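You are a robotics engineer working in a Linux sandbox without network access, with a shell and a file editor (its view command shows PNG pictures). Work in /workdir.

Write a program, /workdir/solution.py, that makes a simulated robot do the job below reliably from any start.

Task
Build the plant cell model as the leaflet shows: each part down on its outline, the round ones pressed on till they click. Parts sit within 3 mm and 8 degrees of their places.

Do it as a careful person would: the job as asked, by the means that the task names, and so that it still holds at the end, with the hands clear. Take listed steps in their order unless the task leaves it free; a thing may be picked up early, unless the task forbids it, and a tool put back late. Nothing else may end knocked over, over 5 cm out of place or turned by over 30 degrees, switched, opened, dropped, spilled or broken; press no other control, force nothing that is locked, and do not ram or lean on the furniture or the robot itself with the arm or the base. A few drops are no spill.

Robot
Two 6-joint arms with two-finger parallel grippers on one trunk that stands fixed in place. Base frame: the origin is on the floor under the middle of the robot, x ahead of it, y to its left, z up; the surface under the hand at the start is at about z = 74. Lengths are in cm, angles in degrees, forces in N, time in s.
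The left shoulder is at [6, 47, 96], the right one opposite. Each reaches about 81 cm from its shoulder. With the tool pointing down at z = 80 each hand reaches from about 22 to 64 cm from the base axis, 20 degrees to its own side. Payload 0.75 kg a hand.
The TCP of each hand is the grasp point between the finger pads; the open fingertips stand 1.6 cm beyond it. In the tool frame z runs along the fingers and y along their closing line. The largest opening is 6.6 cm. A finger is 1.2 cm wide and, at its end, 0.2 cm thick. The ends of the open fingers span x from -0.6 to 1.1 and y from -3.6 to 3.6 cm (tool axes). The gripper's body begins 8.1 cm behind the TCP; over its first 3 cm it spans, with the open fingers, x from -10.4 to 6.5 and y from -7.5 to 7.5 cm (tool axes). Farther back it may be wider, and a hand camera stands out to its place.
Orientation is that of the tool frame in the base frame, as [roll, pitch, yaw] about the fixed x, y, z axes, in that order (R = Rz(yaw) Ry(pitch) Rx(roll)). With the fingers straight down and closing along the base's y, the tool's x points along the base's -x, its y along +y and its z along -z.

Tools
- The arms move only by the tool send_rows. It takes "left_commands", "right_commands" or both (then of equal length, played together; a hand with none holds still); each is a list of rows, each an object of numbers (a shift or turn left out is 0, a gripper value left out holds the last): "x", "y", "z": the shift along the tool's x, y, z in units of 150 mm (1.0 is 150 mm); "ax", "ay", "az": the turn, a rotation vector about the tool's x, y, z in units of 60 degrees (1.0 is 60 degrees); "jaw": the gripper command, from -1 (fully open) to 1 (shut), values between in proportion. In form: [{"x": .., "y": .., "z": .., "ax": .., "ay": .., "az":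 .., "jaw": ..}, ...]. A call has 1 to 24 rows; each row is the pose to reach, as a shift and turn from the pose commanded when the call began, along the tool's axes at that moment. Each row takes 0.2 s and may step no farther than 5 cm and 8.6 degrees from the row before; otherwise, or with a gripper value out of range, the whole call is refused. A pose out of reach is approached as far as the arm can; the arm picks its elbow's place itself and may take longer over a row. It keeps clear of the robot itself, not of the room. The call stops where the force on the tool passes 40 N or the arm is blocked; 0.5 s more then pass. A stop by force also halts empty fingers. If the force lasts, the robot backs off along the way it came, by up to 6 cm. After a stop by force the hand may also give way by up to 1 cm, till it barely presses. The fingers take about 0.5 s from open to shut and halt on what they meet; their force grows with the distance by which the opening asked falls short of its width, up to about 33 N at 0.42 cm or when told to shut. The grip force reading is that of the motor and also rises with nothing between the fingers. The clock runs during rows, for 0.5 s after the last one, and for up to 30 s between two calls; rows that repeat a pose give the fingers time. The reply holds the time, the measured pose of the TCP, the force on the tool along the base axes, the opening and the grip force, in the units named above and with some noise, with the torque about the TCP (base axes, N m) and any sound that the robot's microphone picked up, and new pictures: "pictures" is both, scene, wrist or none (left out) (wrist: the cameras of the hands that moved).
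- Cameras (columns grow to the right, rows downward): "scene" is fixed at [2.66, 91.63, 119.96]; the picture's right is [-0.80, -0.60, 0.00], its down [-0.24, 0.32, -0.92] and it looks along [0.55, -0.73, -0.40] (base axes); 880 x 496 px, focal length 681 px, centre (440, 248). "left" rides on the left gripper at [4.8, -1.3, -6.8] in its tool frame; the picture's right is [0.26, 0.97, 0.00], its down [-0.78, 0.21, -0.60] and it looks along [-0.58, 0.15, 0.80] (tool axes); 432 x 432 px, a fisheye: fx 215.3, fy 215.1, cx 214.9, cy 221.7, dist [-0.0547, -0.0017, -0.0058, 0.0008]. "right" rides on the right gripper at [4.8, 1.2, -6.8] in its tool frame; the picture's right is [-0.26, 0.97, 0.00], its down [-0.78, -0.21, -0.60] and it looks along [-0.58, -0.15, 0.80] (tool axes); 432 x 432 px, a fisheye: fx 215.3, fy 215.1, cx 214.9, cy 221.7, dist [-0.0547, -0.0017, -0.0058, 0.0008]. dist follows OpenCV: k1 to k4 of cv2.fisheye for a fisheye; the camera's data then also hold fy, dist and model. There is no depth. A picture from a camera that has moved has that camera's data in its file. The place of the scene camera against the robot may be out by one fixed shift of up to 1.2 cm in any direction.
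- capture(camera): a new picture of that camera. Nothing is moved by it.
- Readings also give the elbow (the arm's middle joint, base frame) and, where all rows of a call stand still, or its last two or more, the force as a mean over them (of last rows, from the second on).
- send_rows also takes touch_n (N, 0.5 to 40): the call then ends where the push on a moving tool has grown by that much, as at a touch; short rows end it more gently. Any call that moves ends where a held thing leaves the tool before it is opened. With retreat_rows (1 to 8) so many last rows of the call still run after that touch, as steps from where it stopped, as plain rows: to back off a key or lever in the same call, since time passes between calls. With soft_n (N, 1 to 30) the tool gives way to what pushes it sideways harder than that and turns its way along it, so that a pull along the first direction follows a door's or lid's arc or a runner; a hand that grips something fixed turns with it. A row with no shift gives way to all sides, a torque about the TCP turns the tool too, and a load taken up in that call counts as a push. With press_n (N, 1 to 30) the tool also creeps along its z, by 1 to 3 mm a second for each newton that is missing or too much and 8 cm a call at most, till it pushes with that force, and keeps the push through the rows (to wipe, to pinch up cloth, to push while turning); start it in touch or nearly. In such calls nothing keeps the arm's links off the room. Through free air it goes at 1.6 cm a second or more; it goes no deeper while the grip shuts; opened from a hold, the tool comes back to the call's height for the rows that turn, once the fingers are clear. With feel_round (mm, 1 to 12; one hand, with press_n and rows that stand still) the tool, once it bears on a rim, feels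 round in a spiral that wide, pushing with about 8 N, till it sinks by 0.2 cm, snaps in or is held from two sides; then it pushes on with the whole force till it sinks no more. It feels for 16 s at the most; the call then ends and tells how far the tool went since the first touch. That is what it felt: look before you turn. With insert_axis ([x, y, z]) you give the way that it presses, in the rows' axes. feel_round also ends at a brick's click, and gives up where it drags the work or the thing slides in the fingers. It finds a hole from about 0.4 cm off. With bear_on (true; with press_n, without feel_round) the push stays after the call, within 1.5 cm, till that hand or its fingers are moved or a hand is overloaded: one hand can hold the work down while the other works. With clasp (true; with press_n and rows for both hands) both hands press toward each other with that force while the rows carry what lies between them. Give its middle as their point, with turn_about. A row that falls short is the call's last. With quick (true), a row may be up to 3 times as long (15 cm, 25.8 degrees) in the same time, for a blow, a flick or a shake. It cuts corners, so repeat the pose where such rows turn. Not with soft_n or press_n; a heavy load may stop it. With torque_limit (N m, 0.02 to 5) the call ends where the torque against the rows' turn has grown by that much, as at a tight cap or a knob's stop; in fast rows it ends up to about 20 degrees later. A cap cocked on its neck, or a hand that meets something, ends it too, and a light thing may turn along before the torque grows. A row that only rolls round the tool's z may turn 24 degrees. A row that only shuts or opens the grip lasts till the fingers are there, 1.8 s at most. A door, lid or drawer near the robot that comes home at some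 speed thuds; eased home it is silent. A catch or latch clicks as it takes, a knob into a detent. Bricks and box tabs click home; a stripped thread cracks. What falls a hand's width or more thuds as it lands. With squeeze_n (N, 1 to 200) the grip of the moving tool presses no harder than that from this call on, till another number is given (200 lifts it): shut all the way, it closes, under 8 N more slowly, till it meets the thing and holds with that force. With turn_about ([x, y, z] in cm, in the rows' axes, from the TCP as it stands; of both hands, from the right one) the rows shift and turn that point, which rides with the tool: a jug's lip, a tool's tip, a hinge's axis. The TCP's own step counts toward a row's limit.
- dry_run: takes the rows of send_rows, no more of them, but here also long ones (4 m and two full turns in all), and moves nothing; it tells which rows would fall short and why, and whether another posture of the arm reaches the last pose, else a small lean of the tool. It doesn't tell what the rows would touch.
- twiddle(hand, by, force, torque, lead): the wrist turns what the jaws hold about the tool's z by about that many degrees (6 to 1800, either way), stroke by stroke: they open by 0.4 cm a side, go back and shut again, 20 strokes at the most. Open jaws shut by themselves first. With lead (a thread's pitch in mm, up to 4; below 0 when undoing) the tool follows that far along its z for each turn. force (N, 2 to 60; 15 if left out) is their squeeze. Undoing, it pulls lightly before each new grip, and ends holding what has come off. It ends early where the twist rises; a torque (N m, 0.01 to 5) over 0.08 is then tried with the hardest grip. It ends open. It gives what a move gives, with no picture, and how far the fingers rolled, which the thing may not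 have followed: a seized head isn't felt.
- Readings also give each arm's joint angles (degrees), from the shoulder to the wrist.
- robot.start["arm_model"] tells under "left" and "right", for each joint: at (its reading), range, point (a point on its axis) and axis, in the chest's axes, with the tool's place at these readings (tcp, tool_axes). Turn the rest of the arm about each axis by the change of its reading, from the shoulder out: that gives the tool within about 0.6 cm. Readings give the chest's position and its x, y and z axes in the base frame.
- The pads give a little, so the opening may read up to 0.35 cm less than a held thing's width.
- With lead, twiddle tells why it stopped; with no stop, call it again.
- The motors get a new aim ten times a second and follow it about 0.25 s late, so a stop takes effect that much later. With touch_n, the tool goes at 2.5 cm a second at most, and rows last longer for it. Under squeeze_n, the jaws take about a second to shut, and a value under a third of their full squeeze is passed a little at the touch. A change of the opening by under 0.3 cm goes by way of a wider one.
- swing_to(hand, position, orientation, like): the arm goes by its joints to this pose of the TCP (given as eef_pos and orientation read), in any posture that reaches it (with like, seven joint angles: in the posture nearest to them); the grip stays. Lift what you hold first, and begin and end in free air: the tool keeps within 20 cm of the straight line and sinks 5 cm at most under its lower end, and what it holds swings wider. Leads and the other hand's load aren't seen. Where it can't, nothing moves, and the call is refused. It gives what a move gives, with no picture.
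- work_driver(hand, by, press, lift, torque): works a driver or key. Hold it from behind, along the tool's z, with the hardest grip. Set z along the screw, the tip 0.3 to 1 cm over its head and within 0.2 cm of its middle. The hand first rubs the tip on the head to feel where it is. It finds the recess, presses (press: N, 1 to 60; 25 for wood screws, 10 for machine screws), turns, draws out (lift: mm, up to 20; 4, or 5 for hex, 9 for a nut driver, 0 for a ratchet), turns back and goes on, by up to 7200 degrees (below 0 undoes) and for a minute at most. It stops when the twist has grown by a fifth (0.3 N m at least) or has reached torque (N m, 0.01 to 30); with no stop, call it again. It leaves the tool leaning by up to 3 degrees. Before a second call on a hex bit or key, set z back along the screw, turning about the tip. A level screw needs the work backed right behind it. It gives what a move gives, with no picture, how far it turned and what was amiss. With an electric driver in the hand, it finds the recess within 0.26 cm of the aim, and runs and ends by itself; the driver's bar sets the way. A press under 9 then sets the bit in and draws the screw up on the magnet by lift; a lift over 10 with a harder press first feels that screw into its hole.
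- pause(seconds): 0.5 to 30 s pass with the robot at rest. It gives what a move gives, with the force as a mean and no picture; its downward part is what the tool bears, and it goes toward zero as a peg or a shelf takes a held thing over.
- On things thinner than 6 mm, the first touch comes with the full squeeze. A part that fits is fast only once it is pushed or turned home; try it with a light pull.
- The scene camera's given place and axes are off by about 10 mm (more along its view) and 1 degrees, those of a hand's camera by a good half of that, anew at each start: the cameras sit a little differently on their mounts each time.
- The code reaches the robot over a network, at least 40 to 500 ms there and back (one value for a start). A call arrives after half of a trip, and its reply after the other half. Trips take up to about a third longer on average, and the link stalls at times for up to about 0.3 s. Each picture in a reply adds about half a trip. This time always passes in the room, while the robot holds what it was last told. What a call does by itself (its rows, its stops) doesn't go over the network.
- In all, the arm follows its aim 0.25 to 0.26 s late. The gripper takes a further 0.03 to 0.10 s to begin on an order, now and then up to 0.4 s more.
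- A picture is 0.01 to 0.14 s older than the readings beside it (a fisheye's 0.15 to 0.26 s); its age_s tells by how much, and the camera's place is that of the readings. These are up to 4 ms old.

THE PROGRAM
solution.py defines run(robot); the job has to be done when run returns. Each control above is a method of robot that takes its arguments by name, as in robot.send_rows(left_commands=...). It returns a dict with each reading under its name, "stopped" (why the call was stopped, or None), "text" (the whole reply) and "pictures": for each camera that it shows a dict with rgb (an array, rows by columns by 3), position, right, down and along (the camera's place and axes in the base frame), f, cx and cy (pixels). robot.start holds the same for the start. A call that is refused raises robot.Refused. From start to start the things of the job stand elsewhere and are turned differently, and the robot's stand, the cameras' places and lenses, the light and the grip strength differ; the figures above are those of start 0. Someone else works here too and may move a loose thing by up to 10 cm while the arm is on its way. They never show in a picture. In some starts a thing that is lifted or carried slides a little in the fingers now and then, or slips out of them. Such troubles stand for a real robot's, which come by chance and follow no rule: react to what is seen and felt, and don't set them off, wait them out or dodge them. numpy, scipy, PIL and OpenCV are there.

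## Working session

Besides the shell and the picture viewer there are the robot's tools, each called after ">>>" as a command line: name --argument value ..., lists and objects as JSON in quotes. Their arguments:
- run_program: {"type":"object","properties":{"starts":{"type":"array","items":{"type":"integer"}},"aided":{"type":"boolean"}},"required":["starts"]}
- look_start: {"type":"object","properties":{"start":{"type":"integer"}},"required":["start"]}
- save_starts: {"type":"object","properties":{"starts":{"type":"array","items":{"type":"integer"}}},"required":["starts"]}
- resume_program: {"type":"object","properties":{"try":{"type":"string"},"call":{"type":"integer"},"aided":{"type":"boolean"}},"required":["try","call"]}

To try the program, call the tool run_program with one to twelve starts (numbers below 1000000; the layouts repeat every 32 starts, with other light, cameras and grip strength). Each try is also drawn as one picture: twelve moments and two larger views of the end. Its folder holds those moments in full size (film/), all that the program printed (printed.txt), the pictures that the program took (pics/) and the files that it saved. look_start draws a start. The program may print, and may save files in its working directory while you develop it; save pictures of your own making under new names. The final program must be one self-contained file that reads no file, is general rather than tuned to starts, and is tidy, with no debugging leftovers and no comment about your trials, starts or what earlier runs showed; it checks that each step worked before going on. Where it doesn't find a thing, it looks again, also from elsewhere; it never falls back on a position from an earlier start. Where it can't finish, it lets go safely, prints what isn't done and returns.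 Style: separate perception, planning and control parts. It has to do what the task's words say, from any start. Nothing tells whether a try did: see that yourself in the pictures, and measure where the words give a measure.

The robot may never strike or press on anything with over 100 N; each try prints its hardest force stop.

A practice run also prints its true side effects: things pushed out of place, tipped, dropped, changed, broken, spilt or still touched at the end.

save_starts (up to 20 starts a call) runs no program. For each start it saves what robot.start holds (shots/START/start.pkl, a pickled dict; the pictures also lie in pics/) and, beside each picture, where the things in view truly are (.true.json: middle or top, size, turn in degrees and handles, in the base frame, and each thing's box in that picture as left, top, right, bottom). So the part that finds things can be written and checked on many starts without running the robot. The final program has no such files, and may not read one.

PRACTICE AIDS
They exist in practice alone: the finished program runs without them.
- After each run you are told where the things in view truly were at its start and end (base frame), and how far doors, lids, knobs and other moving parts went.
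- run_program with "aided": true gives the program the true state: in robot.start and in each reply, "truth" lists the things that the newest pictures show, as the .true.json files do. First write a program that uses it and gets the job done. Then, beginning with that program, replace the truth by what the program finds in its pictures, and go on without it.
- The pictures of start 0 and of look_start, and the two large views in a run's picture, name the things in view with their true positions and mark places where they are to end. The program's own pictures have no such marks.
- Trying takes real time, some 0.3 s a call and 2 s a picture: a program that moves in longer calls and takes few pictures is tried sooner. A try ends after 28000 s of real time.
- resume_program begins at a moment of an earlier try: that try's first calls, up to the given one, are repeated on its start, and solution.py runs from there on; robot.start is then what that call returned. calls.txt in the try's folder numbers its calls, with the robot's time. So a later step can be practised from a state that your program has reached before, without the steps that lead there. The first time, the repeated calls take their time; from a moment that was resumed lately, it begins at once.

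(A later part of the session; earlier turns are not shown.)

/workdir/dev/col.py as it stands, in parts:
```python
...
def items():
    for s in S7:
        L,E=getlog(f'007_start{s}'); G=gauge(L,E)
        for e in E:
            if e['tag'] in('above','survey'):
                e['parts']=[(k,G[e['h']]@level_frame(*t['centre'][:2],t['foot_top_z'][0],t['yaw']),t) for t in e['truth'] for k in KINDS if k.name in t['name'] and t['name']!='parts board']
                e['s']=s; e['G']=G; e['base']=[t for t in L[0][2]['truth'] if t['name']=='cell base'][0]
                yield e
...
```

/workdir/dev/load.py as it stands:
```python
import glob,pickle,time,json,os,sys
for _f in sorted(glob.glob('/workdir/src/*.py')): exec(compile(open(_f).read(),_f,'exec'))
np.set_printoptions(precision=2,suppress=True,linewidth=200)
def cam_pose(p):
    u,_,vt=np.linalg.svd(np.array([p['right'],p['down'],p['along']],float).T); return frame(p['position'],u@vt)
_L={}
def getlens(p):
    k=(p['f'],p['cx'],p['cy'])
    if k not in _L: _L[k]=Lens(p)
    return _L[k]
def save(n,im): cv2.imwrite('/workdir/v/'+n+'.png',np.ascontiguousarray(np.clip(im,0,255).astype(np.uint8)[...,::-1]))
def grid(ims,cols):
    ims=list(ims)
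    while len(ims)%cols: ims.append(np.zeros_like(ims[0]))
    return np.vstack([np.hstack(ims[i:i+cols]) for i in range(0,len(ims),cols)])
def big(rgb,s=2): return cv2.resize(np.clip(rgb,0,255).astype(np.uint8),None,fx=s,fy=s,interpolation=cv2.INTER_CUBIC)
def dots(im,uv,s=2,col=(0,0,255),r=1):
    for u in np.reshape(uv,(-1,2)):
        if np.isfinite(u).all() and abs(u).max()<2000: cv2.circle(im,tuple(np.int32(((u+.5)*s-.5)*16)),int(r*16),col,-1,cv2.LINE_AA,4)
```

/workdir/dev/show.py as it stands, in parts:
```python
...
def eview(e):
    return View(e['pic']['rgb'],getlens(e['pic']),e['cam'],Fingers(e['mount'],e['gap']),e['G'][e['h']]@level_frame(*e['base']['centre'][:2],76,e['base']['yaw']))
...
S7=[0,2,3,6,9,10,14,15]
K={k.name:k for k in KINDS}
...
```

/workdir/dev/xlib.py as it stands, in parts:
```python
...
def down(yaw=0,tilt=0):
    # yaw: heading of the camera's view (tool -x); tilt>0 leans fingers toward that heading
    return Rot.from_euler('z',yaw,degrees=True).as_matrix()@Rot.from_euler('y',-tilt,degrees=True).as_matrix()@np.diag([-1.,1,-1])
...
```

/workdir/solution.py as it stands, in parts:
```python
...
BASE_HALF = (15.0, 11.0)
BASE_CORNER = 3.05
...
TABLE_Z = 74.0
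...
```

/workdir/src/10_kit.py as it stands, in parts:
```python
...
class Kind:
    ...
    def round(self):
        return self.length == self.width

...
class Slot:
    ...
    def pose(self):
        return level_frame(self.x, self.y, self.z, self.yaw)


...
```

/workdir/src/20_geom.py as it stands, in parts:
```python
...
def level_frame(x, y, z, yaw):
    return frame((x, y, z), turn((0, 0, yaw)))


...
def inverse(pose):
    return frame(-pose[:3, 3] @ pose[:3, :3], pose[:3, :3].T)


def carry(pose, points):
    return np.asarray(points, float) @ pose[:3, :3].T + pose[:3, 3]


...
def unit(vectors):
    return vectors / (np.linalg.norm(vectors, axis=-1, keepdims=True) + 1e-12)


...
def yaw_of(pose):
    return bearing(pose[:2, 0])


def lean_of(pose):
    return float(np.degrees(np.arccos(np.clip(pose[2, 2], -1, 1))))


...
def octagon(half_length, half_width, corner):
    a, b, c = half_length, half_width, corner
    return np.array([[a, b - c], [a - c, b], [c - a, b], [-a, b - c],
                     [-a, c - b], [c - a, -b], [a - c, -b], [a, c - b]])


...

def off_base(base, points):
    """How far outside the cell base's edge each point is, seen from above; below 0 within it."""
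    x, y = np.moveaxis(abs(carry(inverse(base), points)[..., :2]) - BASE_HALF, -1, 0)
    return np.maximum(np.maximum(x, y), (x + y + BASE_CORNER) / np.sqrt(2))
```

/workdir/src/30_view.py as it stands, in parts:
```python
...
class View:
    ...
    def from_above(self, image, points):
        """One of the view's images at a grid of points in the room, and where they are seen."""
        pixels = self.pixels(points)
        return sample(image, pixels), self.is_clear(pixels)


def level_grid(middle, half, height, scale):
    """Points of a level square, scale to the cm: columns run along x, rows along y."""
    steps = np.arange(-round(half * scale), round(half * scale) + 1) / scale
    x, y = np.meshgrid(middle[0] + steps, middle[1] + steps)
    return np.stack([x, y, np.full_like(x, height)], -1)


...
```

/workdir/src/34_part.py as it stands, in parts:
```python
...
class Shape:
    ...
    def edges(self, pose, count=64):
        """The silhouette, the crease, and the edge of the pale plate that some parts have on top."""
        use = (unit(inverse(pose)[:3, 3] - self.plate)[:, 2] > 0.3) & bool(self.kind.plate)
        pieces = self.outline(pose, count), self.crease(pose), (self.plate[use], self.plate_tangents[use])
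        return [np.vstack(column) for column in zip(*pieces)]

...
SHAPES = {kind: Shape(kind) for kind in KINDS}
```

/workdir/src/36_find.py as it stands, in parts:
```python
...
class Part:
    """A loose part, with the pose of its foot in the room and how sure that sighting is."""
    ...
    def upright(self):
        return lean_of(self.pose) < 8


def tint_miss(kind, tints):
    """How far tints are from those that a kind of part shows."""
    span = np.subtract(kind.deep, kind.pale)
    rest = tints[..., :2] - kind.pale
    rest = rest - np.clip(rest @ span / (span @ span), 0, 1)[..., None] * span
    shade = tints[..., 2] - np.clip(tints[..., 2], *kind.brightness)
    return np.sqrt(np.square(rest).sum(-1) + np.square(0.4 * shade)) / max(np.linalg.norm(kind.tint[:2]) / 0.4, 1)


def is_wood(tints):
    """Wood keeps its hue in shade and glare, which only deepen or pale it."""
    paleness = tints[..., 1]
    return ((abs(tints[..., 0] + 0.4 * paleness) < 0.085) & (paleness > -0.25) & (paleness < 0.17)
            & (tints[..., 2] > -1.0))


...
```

View /workdir/v/a.png

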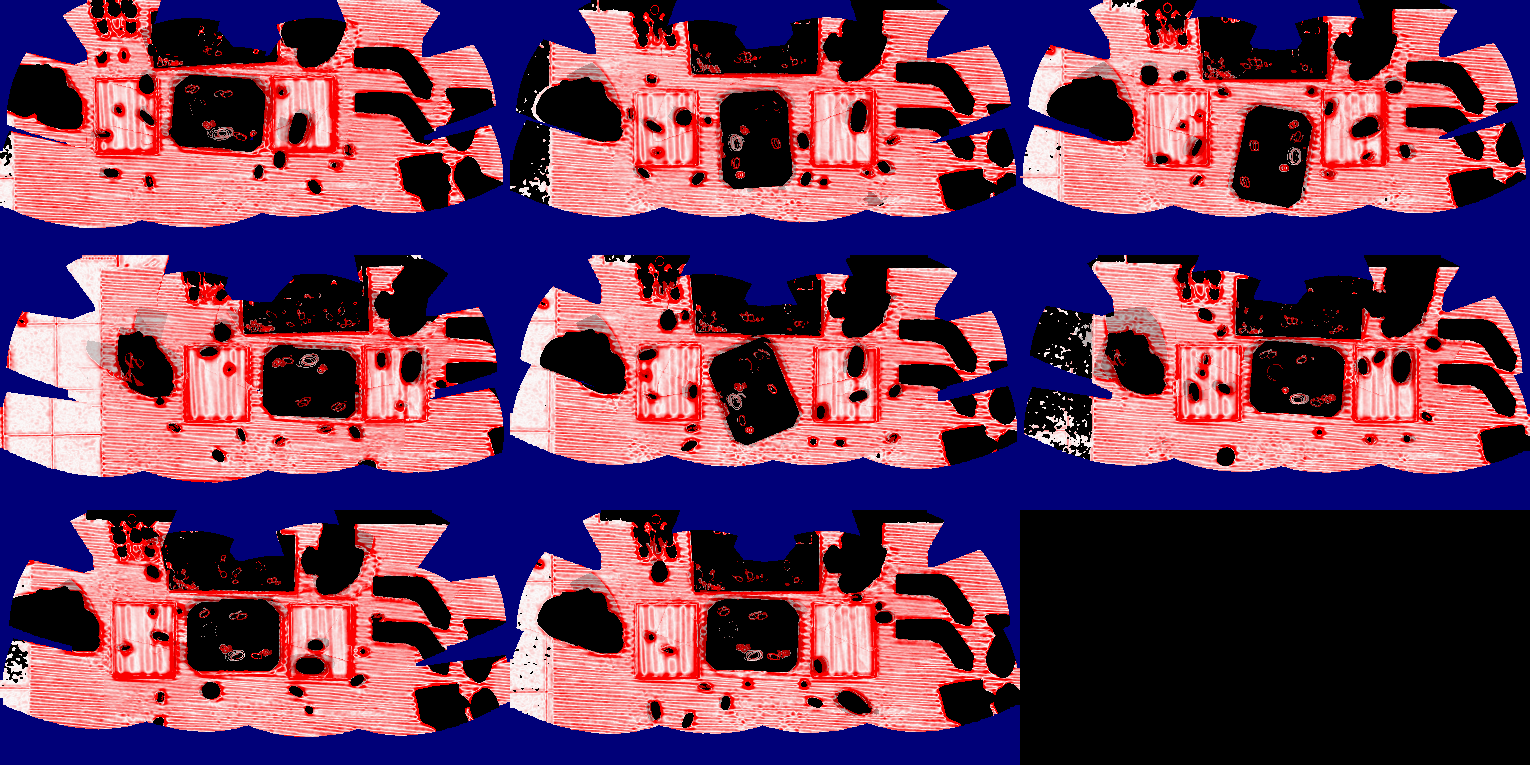

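```bash
cd /workdir; cat > src/38_terrain.py <<'EOF'
# ======================================================================
# Perception: the table
# ======================================================================

class Terrain:
    """A map of the table from above, without the kit: clutter, the boards' edges and the bare, level ground."""

    SCALE = 4.0
    CORNER = np.array([10.0, -80.0])
    SIZE = (85, 160)
    LEDGE_Z = TABLE_Z + 1.0
    CLUTTER_SLOPE = 2.5

    def __init__(self, views, base, parts):
        x, y = (corner + np.arange(size * self.SCALE) / self.SCALE for corner, size in zip(self.CORNER, self.SIZE))
        self.points = np.stack(np.broadcast_arrays(x[:, None], y[None], TABLE_Z + 0.5), -1)
        seen, wood, relief = np.sum([self._survey(view) for view in views], axis=0)
        kit = (off_base(base, self.points) < 1.5).astype(np.float32)
        for part in parts:
            self.paint(kit, part.footprint(1.5), 1)
        clutter = cv2.morphologyEx(np.uint8((seen > 0) & (wood == 0) & (kit == 0)), cv2.MORPH_OPEN, np.ones((5, 5)))
        ledges = self._long_lines((relief > 0.075 * wood) & (kit == 0))
        self.heights = np.maximum(TABLE_Z + self.CLUTTER_SLOPE * self.depth_within(clutter), self.LEDGE_Z * ledges)
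        spanned = np.zeros_like(kit)
        corners = carry(base, np.c_[octagon(*BASE_HALF, BASE_CORNER), np.zeros(8)])
        self.paint(spanned, np.vstack([corners] + [part.footprint(2.0) for part in parts]), 1)
        self.level = (spanned > 0) & (seen > 0) & (clutter == 0) & (ledges == 0)

    def _survey(self, view):
        """Which cells a view shows, which of them are wood, and their contrast with the cells round them."""
        eye = view.pose[:3, 3]
        tint, seen = view.from_above(view.tint, self.points)
        seen &= np.linalg.norm(self.points[..., :2] - eye[:2], axis=-1) < 1.5 * (eye[2] - TABLE_Z)
        seen = cv2.erode(np.uint8(seen), np.ones((7, 7))) > 0
        fine, coarse = (cv2.GaussianBlur(tint, (0, 0), blur * self.SCALE) for blur in (0.25, 0.8))
        wood = seen & is_wood(fine)
        return seen, wood, wood * np.maximum(coarse - fine, 0)[..., 2]

    def _long_lines(self, edges):
        lines = cv2.HoughLinesP(np.uint8(edges), 1, np.radians(1), int(8 * self.SCALE),
                                minLineLength=12 * self.SCALE, maxLineGap=7 * self.SCALE)
        drawn = np.zeros(edges.shape, np.uint8)
        for line in () if lines is None else lines.reshape(-1, 4).tolist():
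            cv2.line(drawn, line[:2], line[2:], 1, 2)
        return drawn

    def depth_within(self, mask):
        return cv2.distanceTransform(np.uint8(mask), cv2.DIST_L2, 3) / self.SCALE

    def paint(self, image, points, value):
        """Raises a map to a value within the convex hull of points."""
        cells = np.round((points[:, 1::-1] - self.CORNER[::-1]) * self.SCALE * 16).astype(np.int32)
        layer = cv2.fillConvexPoly(np.zeros_like(image), cv2.convexHull(cells), float(value), shift=4)
        np.maximum(image, layer, out=image)

    def at(self, image, points):
        cells = np.round((points[..., :2] - self.CORNER) * self.SCALE).astype(int)
        return image[np.clip(cells[..., 0], 0, image.shape[0] - 1), np.clip(cells[..., 1], 0, image.shape[1] - 1)]
EOF
python3 - <<'EOF'
p='/workdir/src/34_part.py'; s=open(p).read()
p='/workdir/src/36_find.py'; s=open(p).read()
s=s.replace('''        return lean_of(self.pose) < 8
''','''        return lean_of(self.pose) < 8

    @property
    def body(self):
        return carry(self.pose, SHAPES[self.kind].cloud)

    def footprint(self, margin=0.0):
        """Points whose convex hull, seen from above, is the part grown by a margin."""
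        body = self.body
        return body + margin * unit((body - self.middle) * (1, 1, 0))
''')
open(p,'w').write(s)
EOF
cd dev; cat > p9.py <<'EOF'
from show import *
EE=pickle.load(open('items.pkl','rb')); ims=[]; TT={}
for s in S7:
    es=[e for e in EE if e['s']==s and e['tag']=='survey']; V=[eview(e) for e in es]; e=es[0]
    parts=[Part(K[n],P) for n,P,t in e['parts']]; t0=time.time()
    T=Terrain(V,V[0].base,parts); TT[s]=(T,V[0].base,parts)
    im=np.zeros(T.level.shape+(3,)); im[...,1]=T.level*120; im[...,0]=np.clip((T.heights-74)*20,0,255); im[...,2]=(T.heights==75)*255
    for p in parts:
        m=np.zeros(T.level.shape,np.float32); T.paint(m,p.footprint(),1); im[m>0]=255
    im[abs(off_base(V[0].base,T.points))<.2]=255
    ims.append(cv2.resize(im[::-1,::-1],None,fx=.8,fy=.8,interpolation=cv2.INTER_AREA))
print(time.time()-t0,len(parts))
save('a',grid(ims,3))
EOF
python3 p9.py
```

```text
0.49968433380126953 15
```

View /workdir/v/a.png

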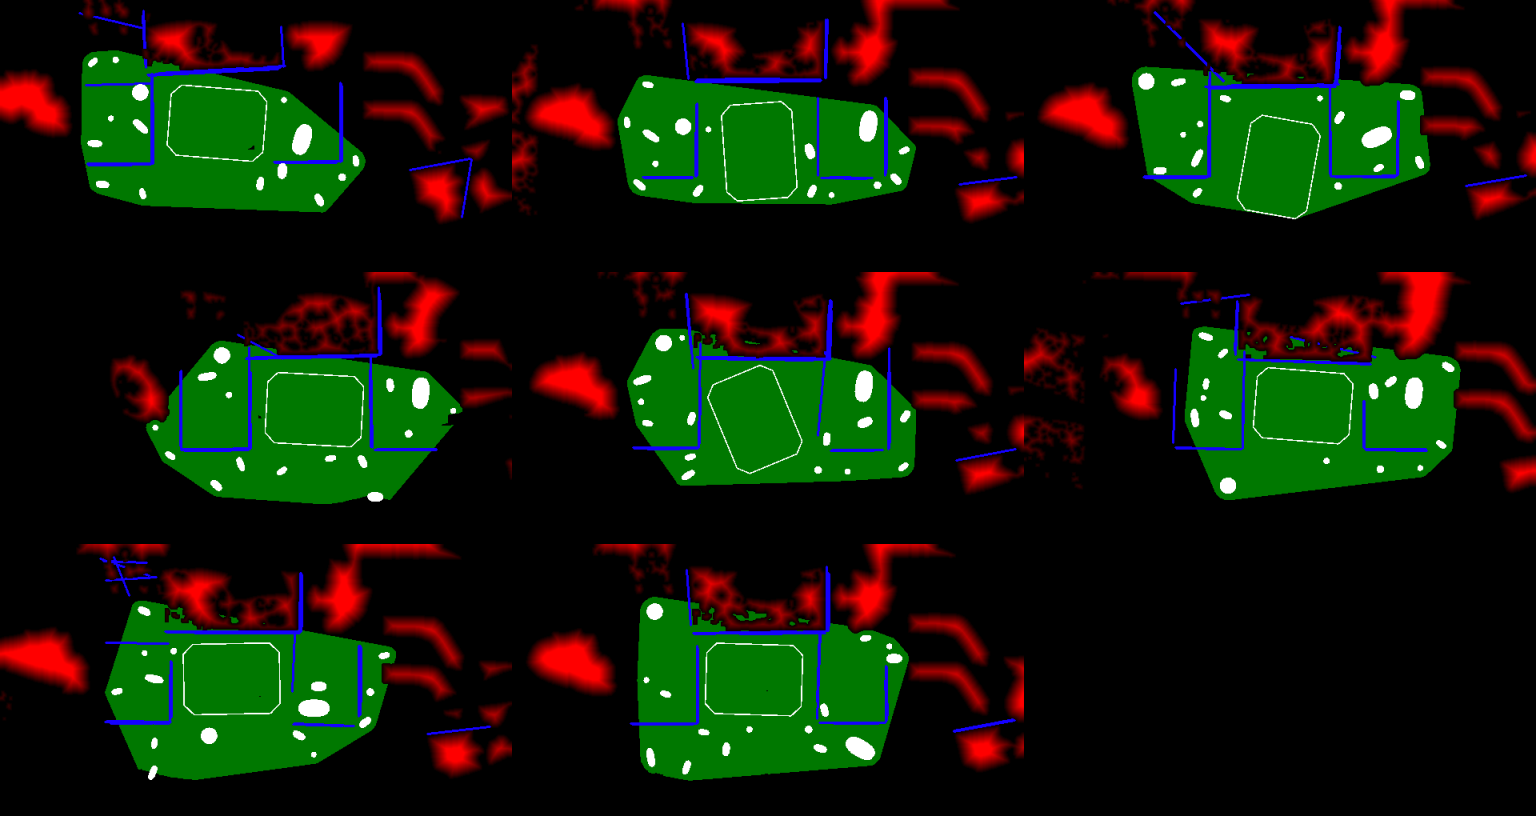

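```bash
cd /workdir/dev; cat > p10.py <<'EOF'
from show import *
EE=pickle.load(open('items.pkl','rb')); ims=[]
for s in (2,6,10,15):
    es=[e for e in EE if e['s']==s and e['tag']=='survey']; V=[eview(e) for e in es]; e=es[0]
    parts=[Part(K[n],P) for n,P,t in e['parts']]; T=Terrain(V,V[0].base,parts); S=0; A=0; B=0; C=0
    for view in V:
        eye=view.pose[:3,3]; tint,seen=view.from_above(view.tint,T.points); seen&=np.linalg.norm(T.points[...,:2]-eye[:2],axis=-1)<1.5*(eye[2]-74); seen=cv2.erode(np.uint8(seen),np.ones((7,7)))>0
        fine,coarse=(cv2.GaussianBlur(tint,(0,0),b*4) for b in(.25,.8)); w=seen&is_wood(fine)
        S=S+w; A=A+w*np.square(coarse-fine)[...,2]; C=C+w*(fine[...,1]-fine[...,0]+.15*fine[...,2])
    S=np.maximum(S,1); A=np.sqrt(cv2.GaussianBlur(A/S,(0,0),1.5))
    ims+=[np.dstack([x[::-1,::-1][40:-20,80:-40]]*3) for x in(A*2500,(A>.05)*255.,128+C/S*600)]
save('a',grid(ims,3))
EOF
python3 p10.py
```

```text
(no output)
```

View /workdir/v/a.png

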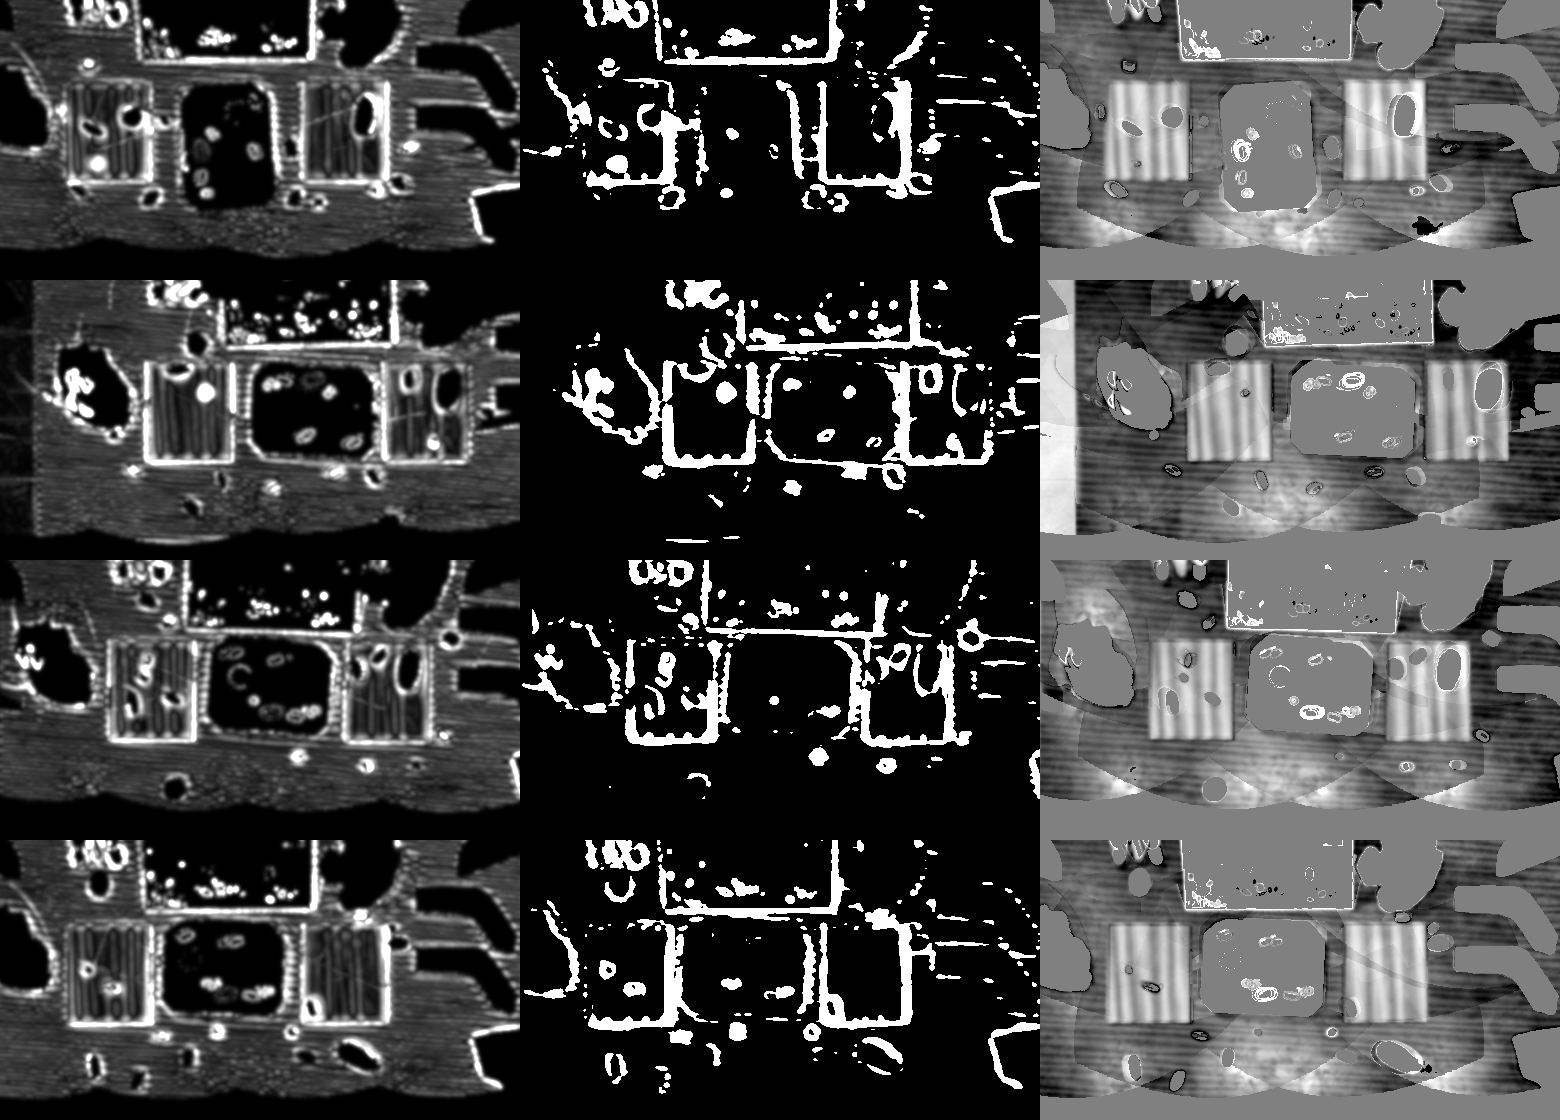

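```bash
cd /workdir; cat > src/38_terrain.py <<'EOF'
# ======================================================================
# Perception: the table
# ======================================================================

class Terrain:
    """A map of the table from above, without the kit: its heights, and where a part could be set down."""

    SCALE = 4.0
    CORNER = np.array([10.0, -80.0])
    SIZE = (85, 160)
    TRAY_HALF = np.array([12.5, 10.5, 0.0])
    TRAY_FLOOR, TRAY_RIM, TRAY_RIM_WIDTH = 0.6, 1.0, 0.8
    CLUTTER_SLOPE = 2.5

    def __init__(self, views, base, parts):
        x, y = (corner + np.arange(size * self.SCALE) / self.SCALE for corner, size in zip(self.CORNER, self.SIZE))
        self.points = np.stack(np.broadcast_arrays(x[:, None], y[None], TABLE_Z + 0.7), -1)
        seen, wood, paleness = np.sum([self._survey(view) for view in views], axis=0, dtype=np.float32)
        kit = np.float32(off_base(base, self.points) < 1.5)
        for part in parts:
            self.paint(kit, part.footprint(1.5), 1)
        clutter = np.uint8((wood < 0.4 * seen) & (kit == 0))
        for operation, size in ((cv2.MORPH_OPEN, 5), (cv2.MORPH_CLOSE, 13)):
            clutter = cv2.morphologyEx(clutter, operation, np.ones((size, size)))
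        self.heights = TABLE_Z + self.CLUTTER_SLOPE * self.depth_within(clutter)
        rims = np.zeros(kit.shape, bool)
        for tray in self._trays(paleness / np.maximum(wood, 1), np.float32((wood > 0) & (kit == 0) & (clutter == 0))):
            outside = self._off_tray(tray, self.points)
            rims |= (outside < 0) & (outside > -self.TRAY_RIM_WIDTH)
            self.heights[outside < 0] = TABLE_Z + self.TRAY_FLOOR
        self.heights[rims] = TABLE_Z + self.TRAY_RIM
        spanned = np.zeros_like(kit)
        self.paint(spanned, np.vstack([base_corners(base)] + [part.footprint(3.0) for part in parts]), 1)
        self.level = (spanned > 0) & (seen > 0) & (clutter == 0) & ~rims

    def _survey(self, view):
        """Which cells a view shows, which of them are wood, and how pale that wood is."""
        eye = view.pose[:3, 3]
        tint, seen = view.from_above(view.tint, self.points)
        seen &= np.linalg.norm(self.points[..., :2] - eye[:2], axis=-1) < 1.5 * (eye[2] - TABLE_Z)
        seen = cv2.erode(np.uint8(seen), np.ones((5, 5))) > 0
        tint = cv2.GaussianBlur(tint, (0, 0), 1.0)
        wood = seen & is_wood(tint)
        return seen, wood, wood * np.clip(tint @ (-1, 1, 0.15), -0.12, 0.15)

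    def _off_tray(self, tray, points):
        return (abs(carry(inverse(tray), points)) - self.TRAY_HALF)[..., :2].max(-1)

    def _trays(self, paleness, valid):
        """The poses of the wooden trays, which are paler than the table."""
        patch = level_grid((0, 0), 18, 0, self.SCALE).transpose(1, 0, 2)
        yaws, contrasts = np.arange(-90, 90, 3), []
        for yaw in yaws:
            outside = self._off_tray(level_frame(0, 0, 0, yaw), patch)
            inner, outer = (cv2.filter2D(paleness * valid, -1, band) / (cv2.filter2D(valid, -1, band) + 0.3 * band.sum())
                            for band in (np.float32(abs(outside - middle) < 0.6) for middle in (-0.6, 0.6)))
            contrasts.append(inner - outer)
        contrasts, trays = np.array(contrasts), []
        while contrasts.max() > 0.045:
            index, row, column = np.unravel_index(contrasts.argmax(), contrasts.shape)
            trays.append(level_frame(*self.points[row, column], yaws[index]))
            contrasts[:, np.linalg.norm(self.points - trays[-1][:3, 3], axis=-1) < 26] = 0
        return trays

    def depth_within(self, mask):
        return cv2.distanceTransform(np.uint8(mask), cv2.DIST_L2, 5) / self.SCALE

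    def paint(self, image, points, value):
        """Raises a map to a value within the convex hull of points."""
        cells = np.round((points[:, 1::-1] - self.CORNER[::-1]) * self.SCALE * 16).astype(np.int32)
        layer = cv2.fillConvexPoly(np.zeros_like(image), cv2.convexHull(cells), float(value), shift=4)
        np.maximum(image, layer, out=image)

    def at(self, image, points):
        cells = np.round((points[..., :2] - self.CORNER) * self.SCALE).astype(int)
        return image[np.clip(cells[..., 0], 0, image.shape[0] - 1), np.clip(cells[..., 1], 0, image.shape[1] - 1)]
EOF
cat >> src/20_geom.py <<'EOF'
EOF
python3 - <<'EOF'
p='/workdir/src/20_geom.py'; s=open(p).read()
s=s.replace('''def off_base(base, points):''','''def base_corners(base):
    return carry(base, np.c_[octagon(*BASE_HALF, BASE_CORNER), np.zeros(8)])


def off_base(base, points):''')
open(p,'w').write(s)
p='/workdir/dev/p9.py'; s=open(p).read()
s=s.replace("im[...,2]=(T.heights==75)*255","im[...,2]=(T.heights==75)*255+(abs(T.heights-74.6)<.01)*100").replace("save('a'","pickle.dump({s:(T.heights,T.level,B,[(p.kind.name,p.pose) for p in ps]) for s,(T,B,ps) in TT.items()},open('terr.pkl','wb')); save('a'")
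s=s.replace("EE=pickle","""_t=Terrain._trays
def tt(s,a,b):
    r=_t(s,a,b); print([(x[:2,3],round(yaw_of(x))) for x in r]); return r
Terrain._trays=tt
EE=pickle""",1)
open(p,'w').write(s)
EOF
cd dev; python3 p9.py
```

```text
[(array([ 55.25, -13.75]), -90), (array([56.75, 43.25]), 0), (array([82.  , 22.25]), -87)]
[(array([79.75, 13.  ]), -90), (array([52.  , 33.25]), 0), (array([41.75, 78.75]), 0), (array([89.25, 51.25]), -90), (array([ 52.25, -26.25]), 0), (array([ 15.5, -38.5]), -69), (array([ 89., -51.]), -90), (array([71.  , 76.75]), -90), (array([11. , 62.5]), -9)]
[(array([40.25, 79.75]), 0), (array([78.  , 12.75]), -90), (array([67.25, 79.25]), 0), (array([52.25, 33.  ]), 0), (array([88.25, 53.5 ]), -87), (array([ 88.75, -51.  ]), -90), (array([ 52.5 , -26.25]), 0), (array([ 18.25, -38.5 ]), -66)]
[(array([ 78.75, -26.  ]), -90), (array([52.25, 12.75]), 0), (array([ 50.5, -44.5]), -90), (array([93.75, 61.75]), 0), (array([63. , 61.5]), 0), (array([34., 61.]), -3), (array([ 88.25, -65.  ]), 12), (array([ 14.75, -72.5 ]), -75)]
[(array([44.  , 79.75]), 0), (array([71.5 , 79.75]), 0), (array([52.75, 32.5 ]), 0), (array([ 52., -27.]), 0), (array([78.  , 12.25]), -90), (array([ 90.  , -52.25]), -90), (array([88.  , 46.25]), -90), (array([ 18.5 , -39.25]), -72), (array([19., 37.]), 69)]
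[(array([43.75, 70.25]), 0), (array([52.5 , 22.25]), 0), (array([ 52., -37.]), 0), (array([77.,  1.]), -90), (array([69.75, 70.25]), 0), (array([88.25, 48.  ]), -90), (array([ 15.75, -40.  ]), -72)]
[(array([39.  , 74.75]), 0), (array([77.75, 16.5 ]), -90), (array([77., 73.]), -90), (array([52.  , 37.75]), 0), (array([ 52.25, -19.5 ]), -90), (array([ 90. , -19.5]), -90), (array([ 90.25, -45.5 ]), -90)]
[(array([77.25, 12.25]), -90), (array([36., 79.]), 0), (array([51.75, 33.  ]), 0), (array([89.25, 50.5 ]), -90), (array([70.25, 76.75]), -90), (array([ 51.75, -26.5 ]), 0), (array([ 89.75, -51.  ]), -90), (array([ 11.75, -37.75]), 18), (array([10.75, 64.  ]), 84)]
8.516131401062012 15
```

View /workdir/v/a.png

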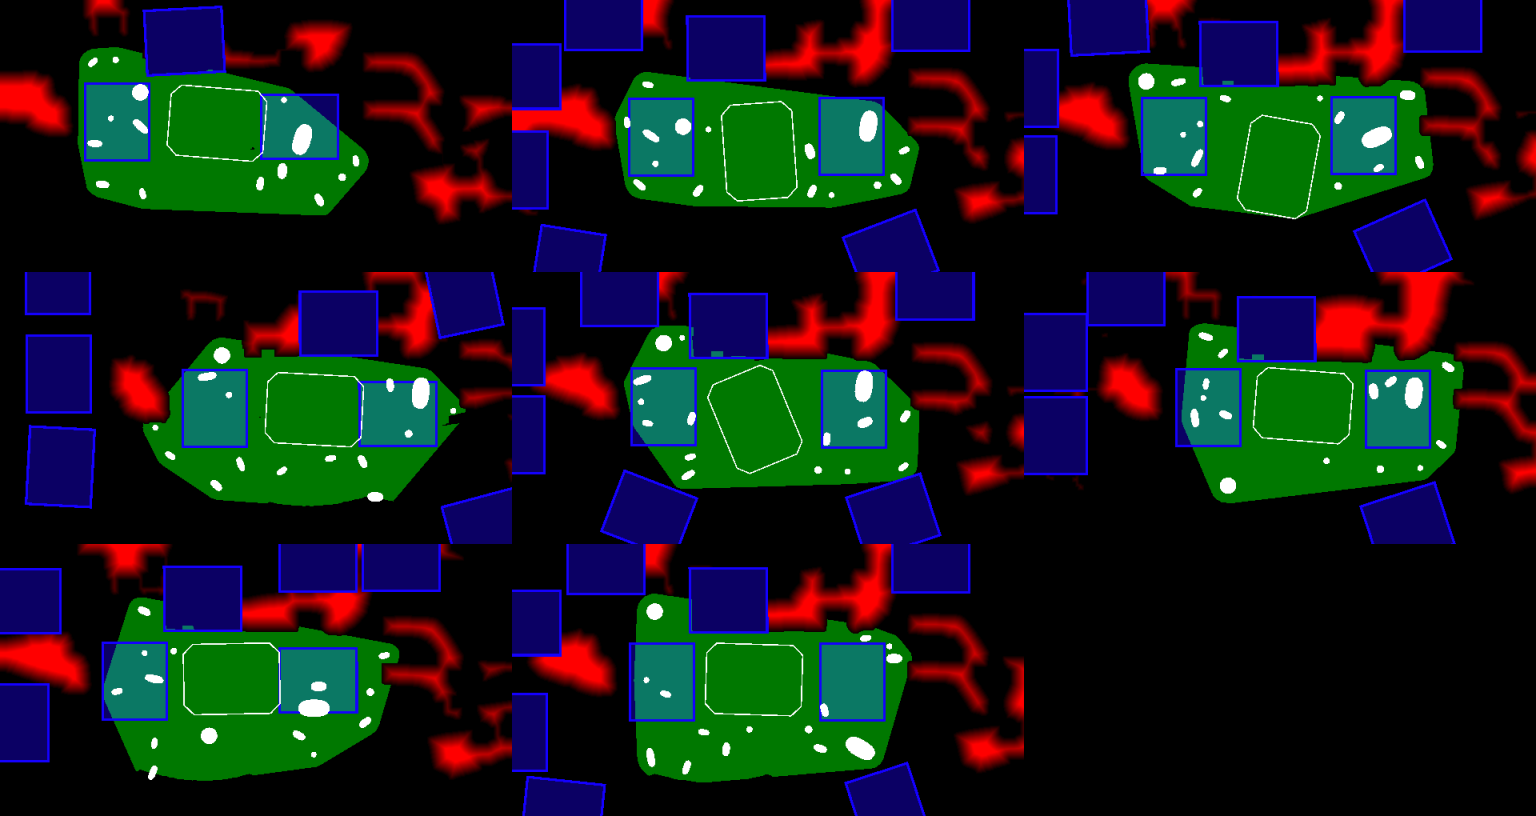

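```bash
cd /workdir; python3 - <<'EOF'
p='/workdir/src/38_terrain.py'; s=open(p).read()
a=s.index("        kit = np.float32(off_base"); b=s.index("    def _survey")
s=s[:a]+'''        loose, spanned = np.zeros((2, *seen.shape), np.float32)
        for part in parts:
            self.paint(loose, part.footprint(1.2), 1)
        self.paint(spanned, np.vstack([base_corners(base)] + [part.footprint(3.0) for part in parts]), 1)
        beside_base = off_base(base, self.points)
        clutter = np.uint8((wood < 0.4 * seen) & (loose == 0) & (beside_base > 1.5))
        for operation, size in ((cv2.MORPH_OPEN, 5), (cv2.MORPH_CLOSE, 13)):
            clutter = cv2.morphologyEx(clutter, operation, np.ones((size, size)))
        self.heights = TABLE_Z + self.CLUTTER_SLOPE * self.depth_within(clutter)
        self.level = (spanned > 0) & (seen > 0) & (clutter == 0)
        paleness = np.where((wood > 0) & (clutter == 0) & (beside_base > 0), paleness / np.maximum(wood, 1), -0.05)
        for tray in self._trays(np.float32(paleness), 1 - loose, spanned):
            outside = self._off_tray(tray, self.points)
            rim = (outside < 0) & (outside > -self.TRAY_RIM_WIDTH)
            self.heights[outside < 0] = TABLE_Z + np.where(rim, self.TRAY_RIM, self.TRAY_FLOOR)[outside < 0]
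            self.level &= ~rim

'''+s[b:]
a=s.index("    def _trays"); b=s.index("    def depth_within")
s=s[:a]+'''    def _trays(self, paleness, valid, area):
        """The poses of the wooden trays, which are paler than the table, with their middles in an area."""
        patch = level_grid((0, 0), 18, 0, self.SCALE).transpose(1, 0, 2)
        yaws, contrasts = np.arange(-90, 90, 5), []
        for yaw in yaws:
            outside = self._off_tray(level_frame(0, 0, 0, yaw), patch)
            inner, outer = (cv2.filter2D(paleness * valid, -1, band) / (cv2.filter2D(valid, -1, band) + 1)
                            for band in (np.float32(abs(outside - half) < abs(half)) for half in (-1.5, 0.6)))
            contrasts.append((inner - outer) * area)
        contrasts, trays = np.array(contrasts), []
        while contrasts.max() > 0.07:
            index, row, column = np.unravel_index(contrasts.argmax(), contrasts.shape)
            trays.append(level_frame(*self.points[row, column], yaws[index]))
            contrasts[:, np.linalg.norm(self.points - trays[-1][:3, 3], axis=-1) < 26] = 0
        return trays

'''+s[b:]
open(p,'w').write(s.replace("            trays.append(","            print(contrasts.max()); trays.append(").replace("> 0.07:","> 0.03:"))
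open('/tmp/terr.py','w').write(s)
EOF
cd dev; sed -i 's/def tt(s,a,b)/def tt(s,*a)/; s/_t(s,a,b)/_t(s,*a)/' p9.py; python3 p9.py; cp /tmp/terr.py ../src/38_terrain.py
```

```text
0.11484605
0.11030871
0.045911882
[(array([ 57.25, -15.75]), 0), (array([56.5 , 43.25]), 0), (array([33.25,  1.5 ]), -90)]
0.12847777
0.11045243
0.037510052
[(array([52.  , 33.25]), 0), (array([ 52.25, -26.75]), 0), (array([32.25,  0.75]), 85)]
0.11707516
0.09999503
0.036918383
[(array([52.25, 33.  ]), 0), (array([ 52.5 , -26.75]), 0), (array([33.25, -1.75]), -90)]
0.1327292
0.12088913
0.030857816
[(array([ 52.25, -47.5 ]), 0), (array([52.25, 12.75]), 0), (array([31.5, -3. ]), -85)]
0.12336232
0.121374235
0.046370476
0.039351195
[(array([52.75, 32.5 ]), 0), (array([ 52.  , -27.25]), 0), (array([35.  ,  0.75]), -90), (array([ 34.25, -46.25]), 85)]
0.13129541
0.12260112
0.04561135
0.03320683
[(array([52.5 , 22.25]), 0), (array([ 52.  , -37.25]), 0), (array([33.25, -2.  ]), -90), (array([76. ,  1.5]), 85)]
0.10497323
0.09344861
0.034067903
[(array([52.  , 37.75]), 0), (array([ 51.25, -21.75]), 0), (array([29.75,  3.75]), -90)]
0.11913329
0.109537035
0.048362605
[(array([51.5, 33. ]), 0), (array([ 51.75, -27.  ]), 0), (array([31.5 , -1.75]), -90)]
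6.972269535064697 15
```

```bash
cd /workdir; python3 - <<'EOF'
import pickle
L=pickle.load(open('runs/006_start11/log.pkl','rb'))
for i,(tag,c,r) in enumerate(L):
    if c and (r.get('stopped') or 'heard' in r['text']): print(i,c[0],r.get('stopped'),[l for l in r['text'].split('\n') if 'heard' in l], {k:v for k,v in r.items() if k not in('text','pictures','truth') and not k.startswith(('left','right','chest'))})
EOF
grep -v "^hover\|moved\|^at " runs/006_start11/log.txt | tail -62 | cut -c1-170
```

```text
87 send_rows stopped in row 5 (left hand): the held thing left the tool; the commanded pose is now the measured one [] {'stopped': 'stopped in row 5 (left hand): the held thing left the tool; the commanded pose is now the measured one', 'clock': 103.1, 'stopped in row 5 (left hand)': 'the held thing left the tool; the commanded pose is now the measured one'}
229 send_rows None ['heard: snap'] {'stopped': None, 'clock': 268.9, 'heard': 'snap'}
cal 382 221 [ 0.03  0.1   0.03 -0.16 -0.08  0.23] [ 0.    0.13  0.13 -2.42 -1.71  1.24  0.   -0.07  0.04 -0.02 -0.13  0.   -0.1  -0.38  0.8  -0.26  0.38  0.36]
base seen [ 1.08 -0.3  -0.06 -0.06  0.   -0.83]
cal 407 206 [-0.39 -0.56  0.27  1.77 -0.69 -0.26] [ 0.    0.22  0.04  1.85 -0.78 -0.03  0.    0.03  0.01  0.   -0.    0.    0.   -0.07  0.31 -0.03 -0.08 -0.06]
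cal 333 130 [-0.22 -0.1  -0.34  0.06 -0.46 -2.52] [-0.   -0.13 -0.04  1.82 -0.42  2.64  0.   -0.07 -0.03  0.   -0.06 -0.   -0.05  0.09  0.95  0.09  0.03 -0.1 ]
cal 347 124 [ 0.12 -0.05  0.01  0.2   0.2   0.2 ] [-0.   -0.14 -0.15  2.04 -0.59  2.58  0.   -0.03 -0.04  0.01 -0.04  0.    0.43  0.23  1.08  0.24  0.25  0.  ]
cal 471 217 [-0.01 -0.03  0.12 -0.08  0.15  0.29] [-0.   -0.12 -0.14  2.02 -0.61  2.63  0.   -0.04 -0.04  0.01 -0.05  0.    0.46  0.24  1.07  0.26  0.26  0.  ]
cal 383 193 [ 0.   -0.03  0.    0.17 -0.17 -0.11] [ 0.   -0.09 -0.16  2.02 -0.58  2.61  0.   -0.03 -0.08  0.02 -0.09  0.    0.46  0.24  1.08  0.26  0.24 -0.01]
base seen [ 0.03 -0.07  0.01  0.01 -0.08 -0.47]
== teal [43.4, 33.2, 75.5] -70.0
gap 2.1 33.5
down [-0.02  0.01 -0.2 ] [0.3 0.4 1.4]
press 5 [ 0.    0.02 -0.2 ] [-3.   3.9 10.3] [-0.06 -0.03  0.06  0.08 -0.1  -0.2 ]
truth [0.  0.  2.9] -98.0 0 [76.0, 77.9] [39.7, -1.0, 75.3] -90.0
== nucleus [60.6, 34.9, 76.0] 92.0
gap 0.43 32.9
   ! 87 send_rows stopped in row 5 (left hand): the held thing left the tool; the commanded pose is now the measured one ['stopped in row 5 (left hand): the held thing le
down [0.05 0.13 0.11] [-2.3  2.1  1.8]
press 5 [0.02 0.11 0.12] [-3.8  3.8  7.9] [ 0.   -0.01  0.01  0.11  0.02  0.05]
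press 10 [0.03 0.12 0.12] [ 5.8 -5.1 14.9] [-0.01 -0.02  0.01  0.11  0.01  0.04]
press 20 [0.05 0.13 0.13] [-0.4  1.5 23.4] [-0.23 -0.07  0.11  0.67 -0.11 -0.41]
truth [-23.2  21.8   2. ] 20.0 0 [74.6, 77.5] [39.7, -1.0, 75.3] -90.0
== nucleolus [46.9, 20.6, 75.4] -43.0
gap 1.44 32.9
down [-0.02  0.01 -0.34] [-0.6 -0.1 -1.5]
press 5 [-0.29  0.25 -1.21] [-8.4  8.   2.4] [-0.01  0.95 -0.    0.15  0.27  0.02]
press 10 [-0.42  0.43 -1.6 ] [ 2.7 -2.3  4.2] [-0.03  1.23  0.26  0.12  0.22  0.02]
press 20 [-0.42  0.46 -1.69] [-5.9  7.9 13.5] [-0.09  1.28  0.36  0.22  0.08 -0.07]
truth [0.4 0.  0.9] -64.0 28 [75.9, 78.4] [39.7, -1.0, 75.3] -90.0
== yellow [42.0, 46.5, 74.9] 117.0
gap 1.82 32.7
down [ 0.02  0.05 -0.28] [ 5.3 -8.8  1.7]
press 5 [ 0.05  0.06 -0.28] [ 2.5 -3.3 11.7] [-0.05 -0.04  0.09  0.07 -0.13 -0.18]
truth [-0.   0.   2.9] 89.0 0 [76.0, 77.8] [39.7, -1.0, 75.3] -90.0
== mito [42.1, 21.1, 75.5] -165.0
gap 1.5 32.8
down [ 0.17 -0.02  0.48] [-13.1  13.4   1.6]
press 5 [ 0.19 -0.02  0.46] [-8.2  7.  11. ] [-0.05  0.09 -0.13  0.1   0.08 -0.08]
truth [ 1.03 -0.02  3.4 ] 119.0 18 [76.0, 78.7] [39.7, -1.0, 75.3] -90.0
== chloro [52.1, 19.0, 75.5] -157.0
gap 1.74 32.5
down [-0.18  0.13  0.42] [ 14.8 -16.6   9.5]
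press 5 [-0.19  0.3   0.39] [ 17.5 -18.7  15.7] [-0.1 -2.6  5.3  0.  -3.5  0. ]
truth [-1.2  -2.05  2.9 ] 88.0 180 [76.0, 77.8] [39.7, -1.0, 75.3] -90.0
== vesicle [49.2, -26.3, 75.5] -90.0
gap 1.43 32.9
   ! 229 send_rows None ['heard: snap']
down [ 0.    0.01 -0.05] [-0.3 -0.3  0.9]
press 5 [ 0.    0.01 -0.05] [-4.9 -5.9 11.3] [ 0.05  0.   -0.   -0.13  0.    0.03]
press 10 [ 0.01 -0.   -0.06] [-4.6 -3.7 16.1] [ 0.03  0.01 -0.   -0.13 -0.01 -0.09]
press 20 [ 0.01 -0.01 -0.07] [ 0.4  2.4 22.5] [ 0.16  0.01  0.02 -0.52 -0.03  0.18]
truth [ 0.  -0.1  2.9] -66.0 0 [76.0, 77.8] [39.7, -1.0, 75.3] -90.0
== golgi [24.6, -33.4, 74.9] 175.0
gap 2.62 32.9
down [-0.03  0.01 -0.1 ] [ 1.9  2.5 -1.4]
press 5 [-0.02  0.01 -0.11] [ 0.4 -0.7 10.1] [ 0.02 -0.02  0.07 -0.08 -0.12  0.05]
truth [-0.02 -0.1   2.9 ] -80.0 0 [76.0, 77.9] [39.7, -1.0, 75.3] -90.0
== vacuole [57.0, -36.5, 75.9] -5.0
gap 5.12 32.9
down [-0.08 -0.04  0.12] [ -9.2 -13.6  -1.3]
press 5 [-0.07 -0.05  0.09] [ -7.9 -10.9   8.5] [-0.01  0.03  0.01  0.   -0.04 -0.02]
truth [ 0.  -0.2  3.3] 90.0 0 [76.0, 78.6] [39.7, -1.0, 75.3] -90.0
real time 582
```

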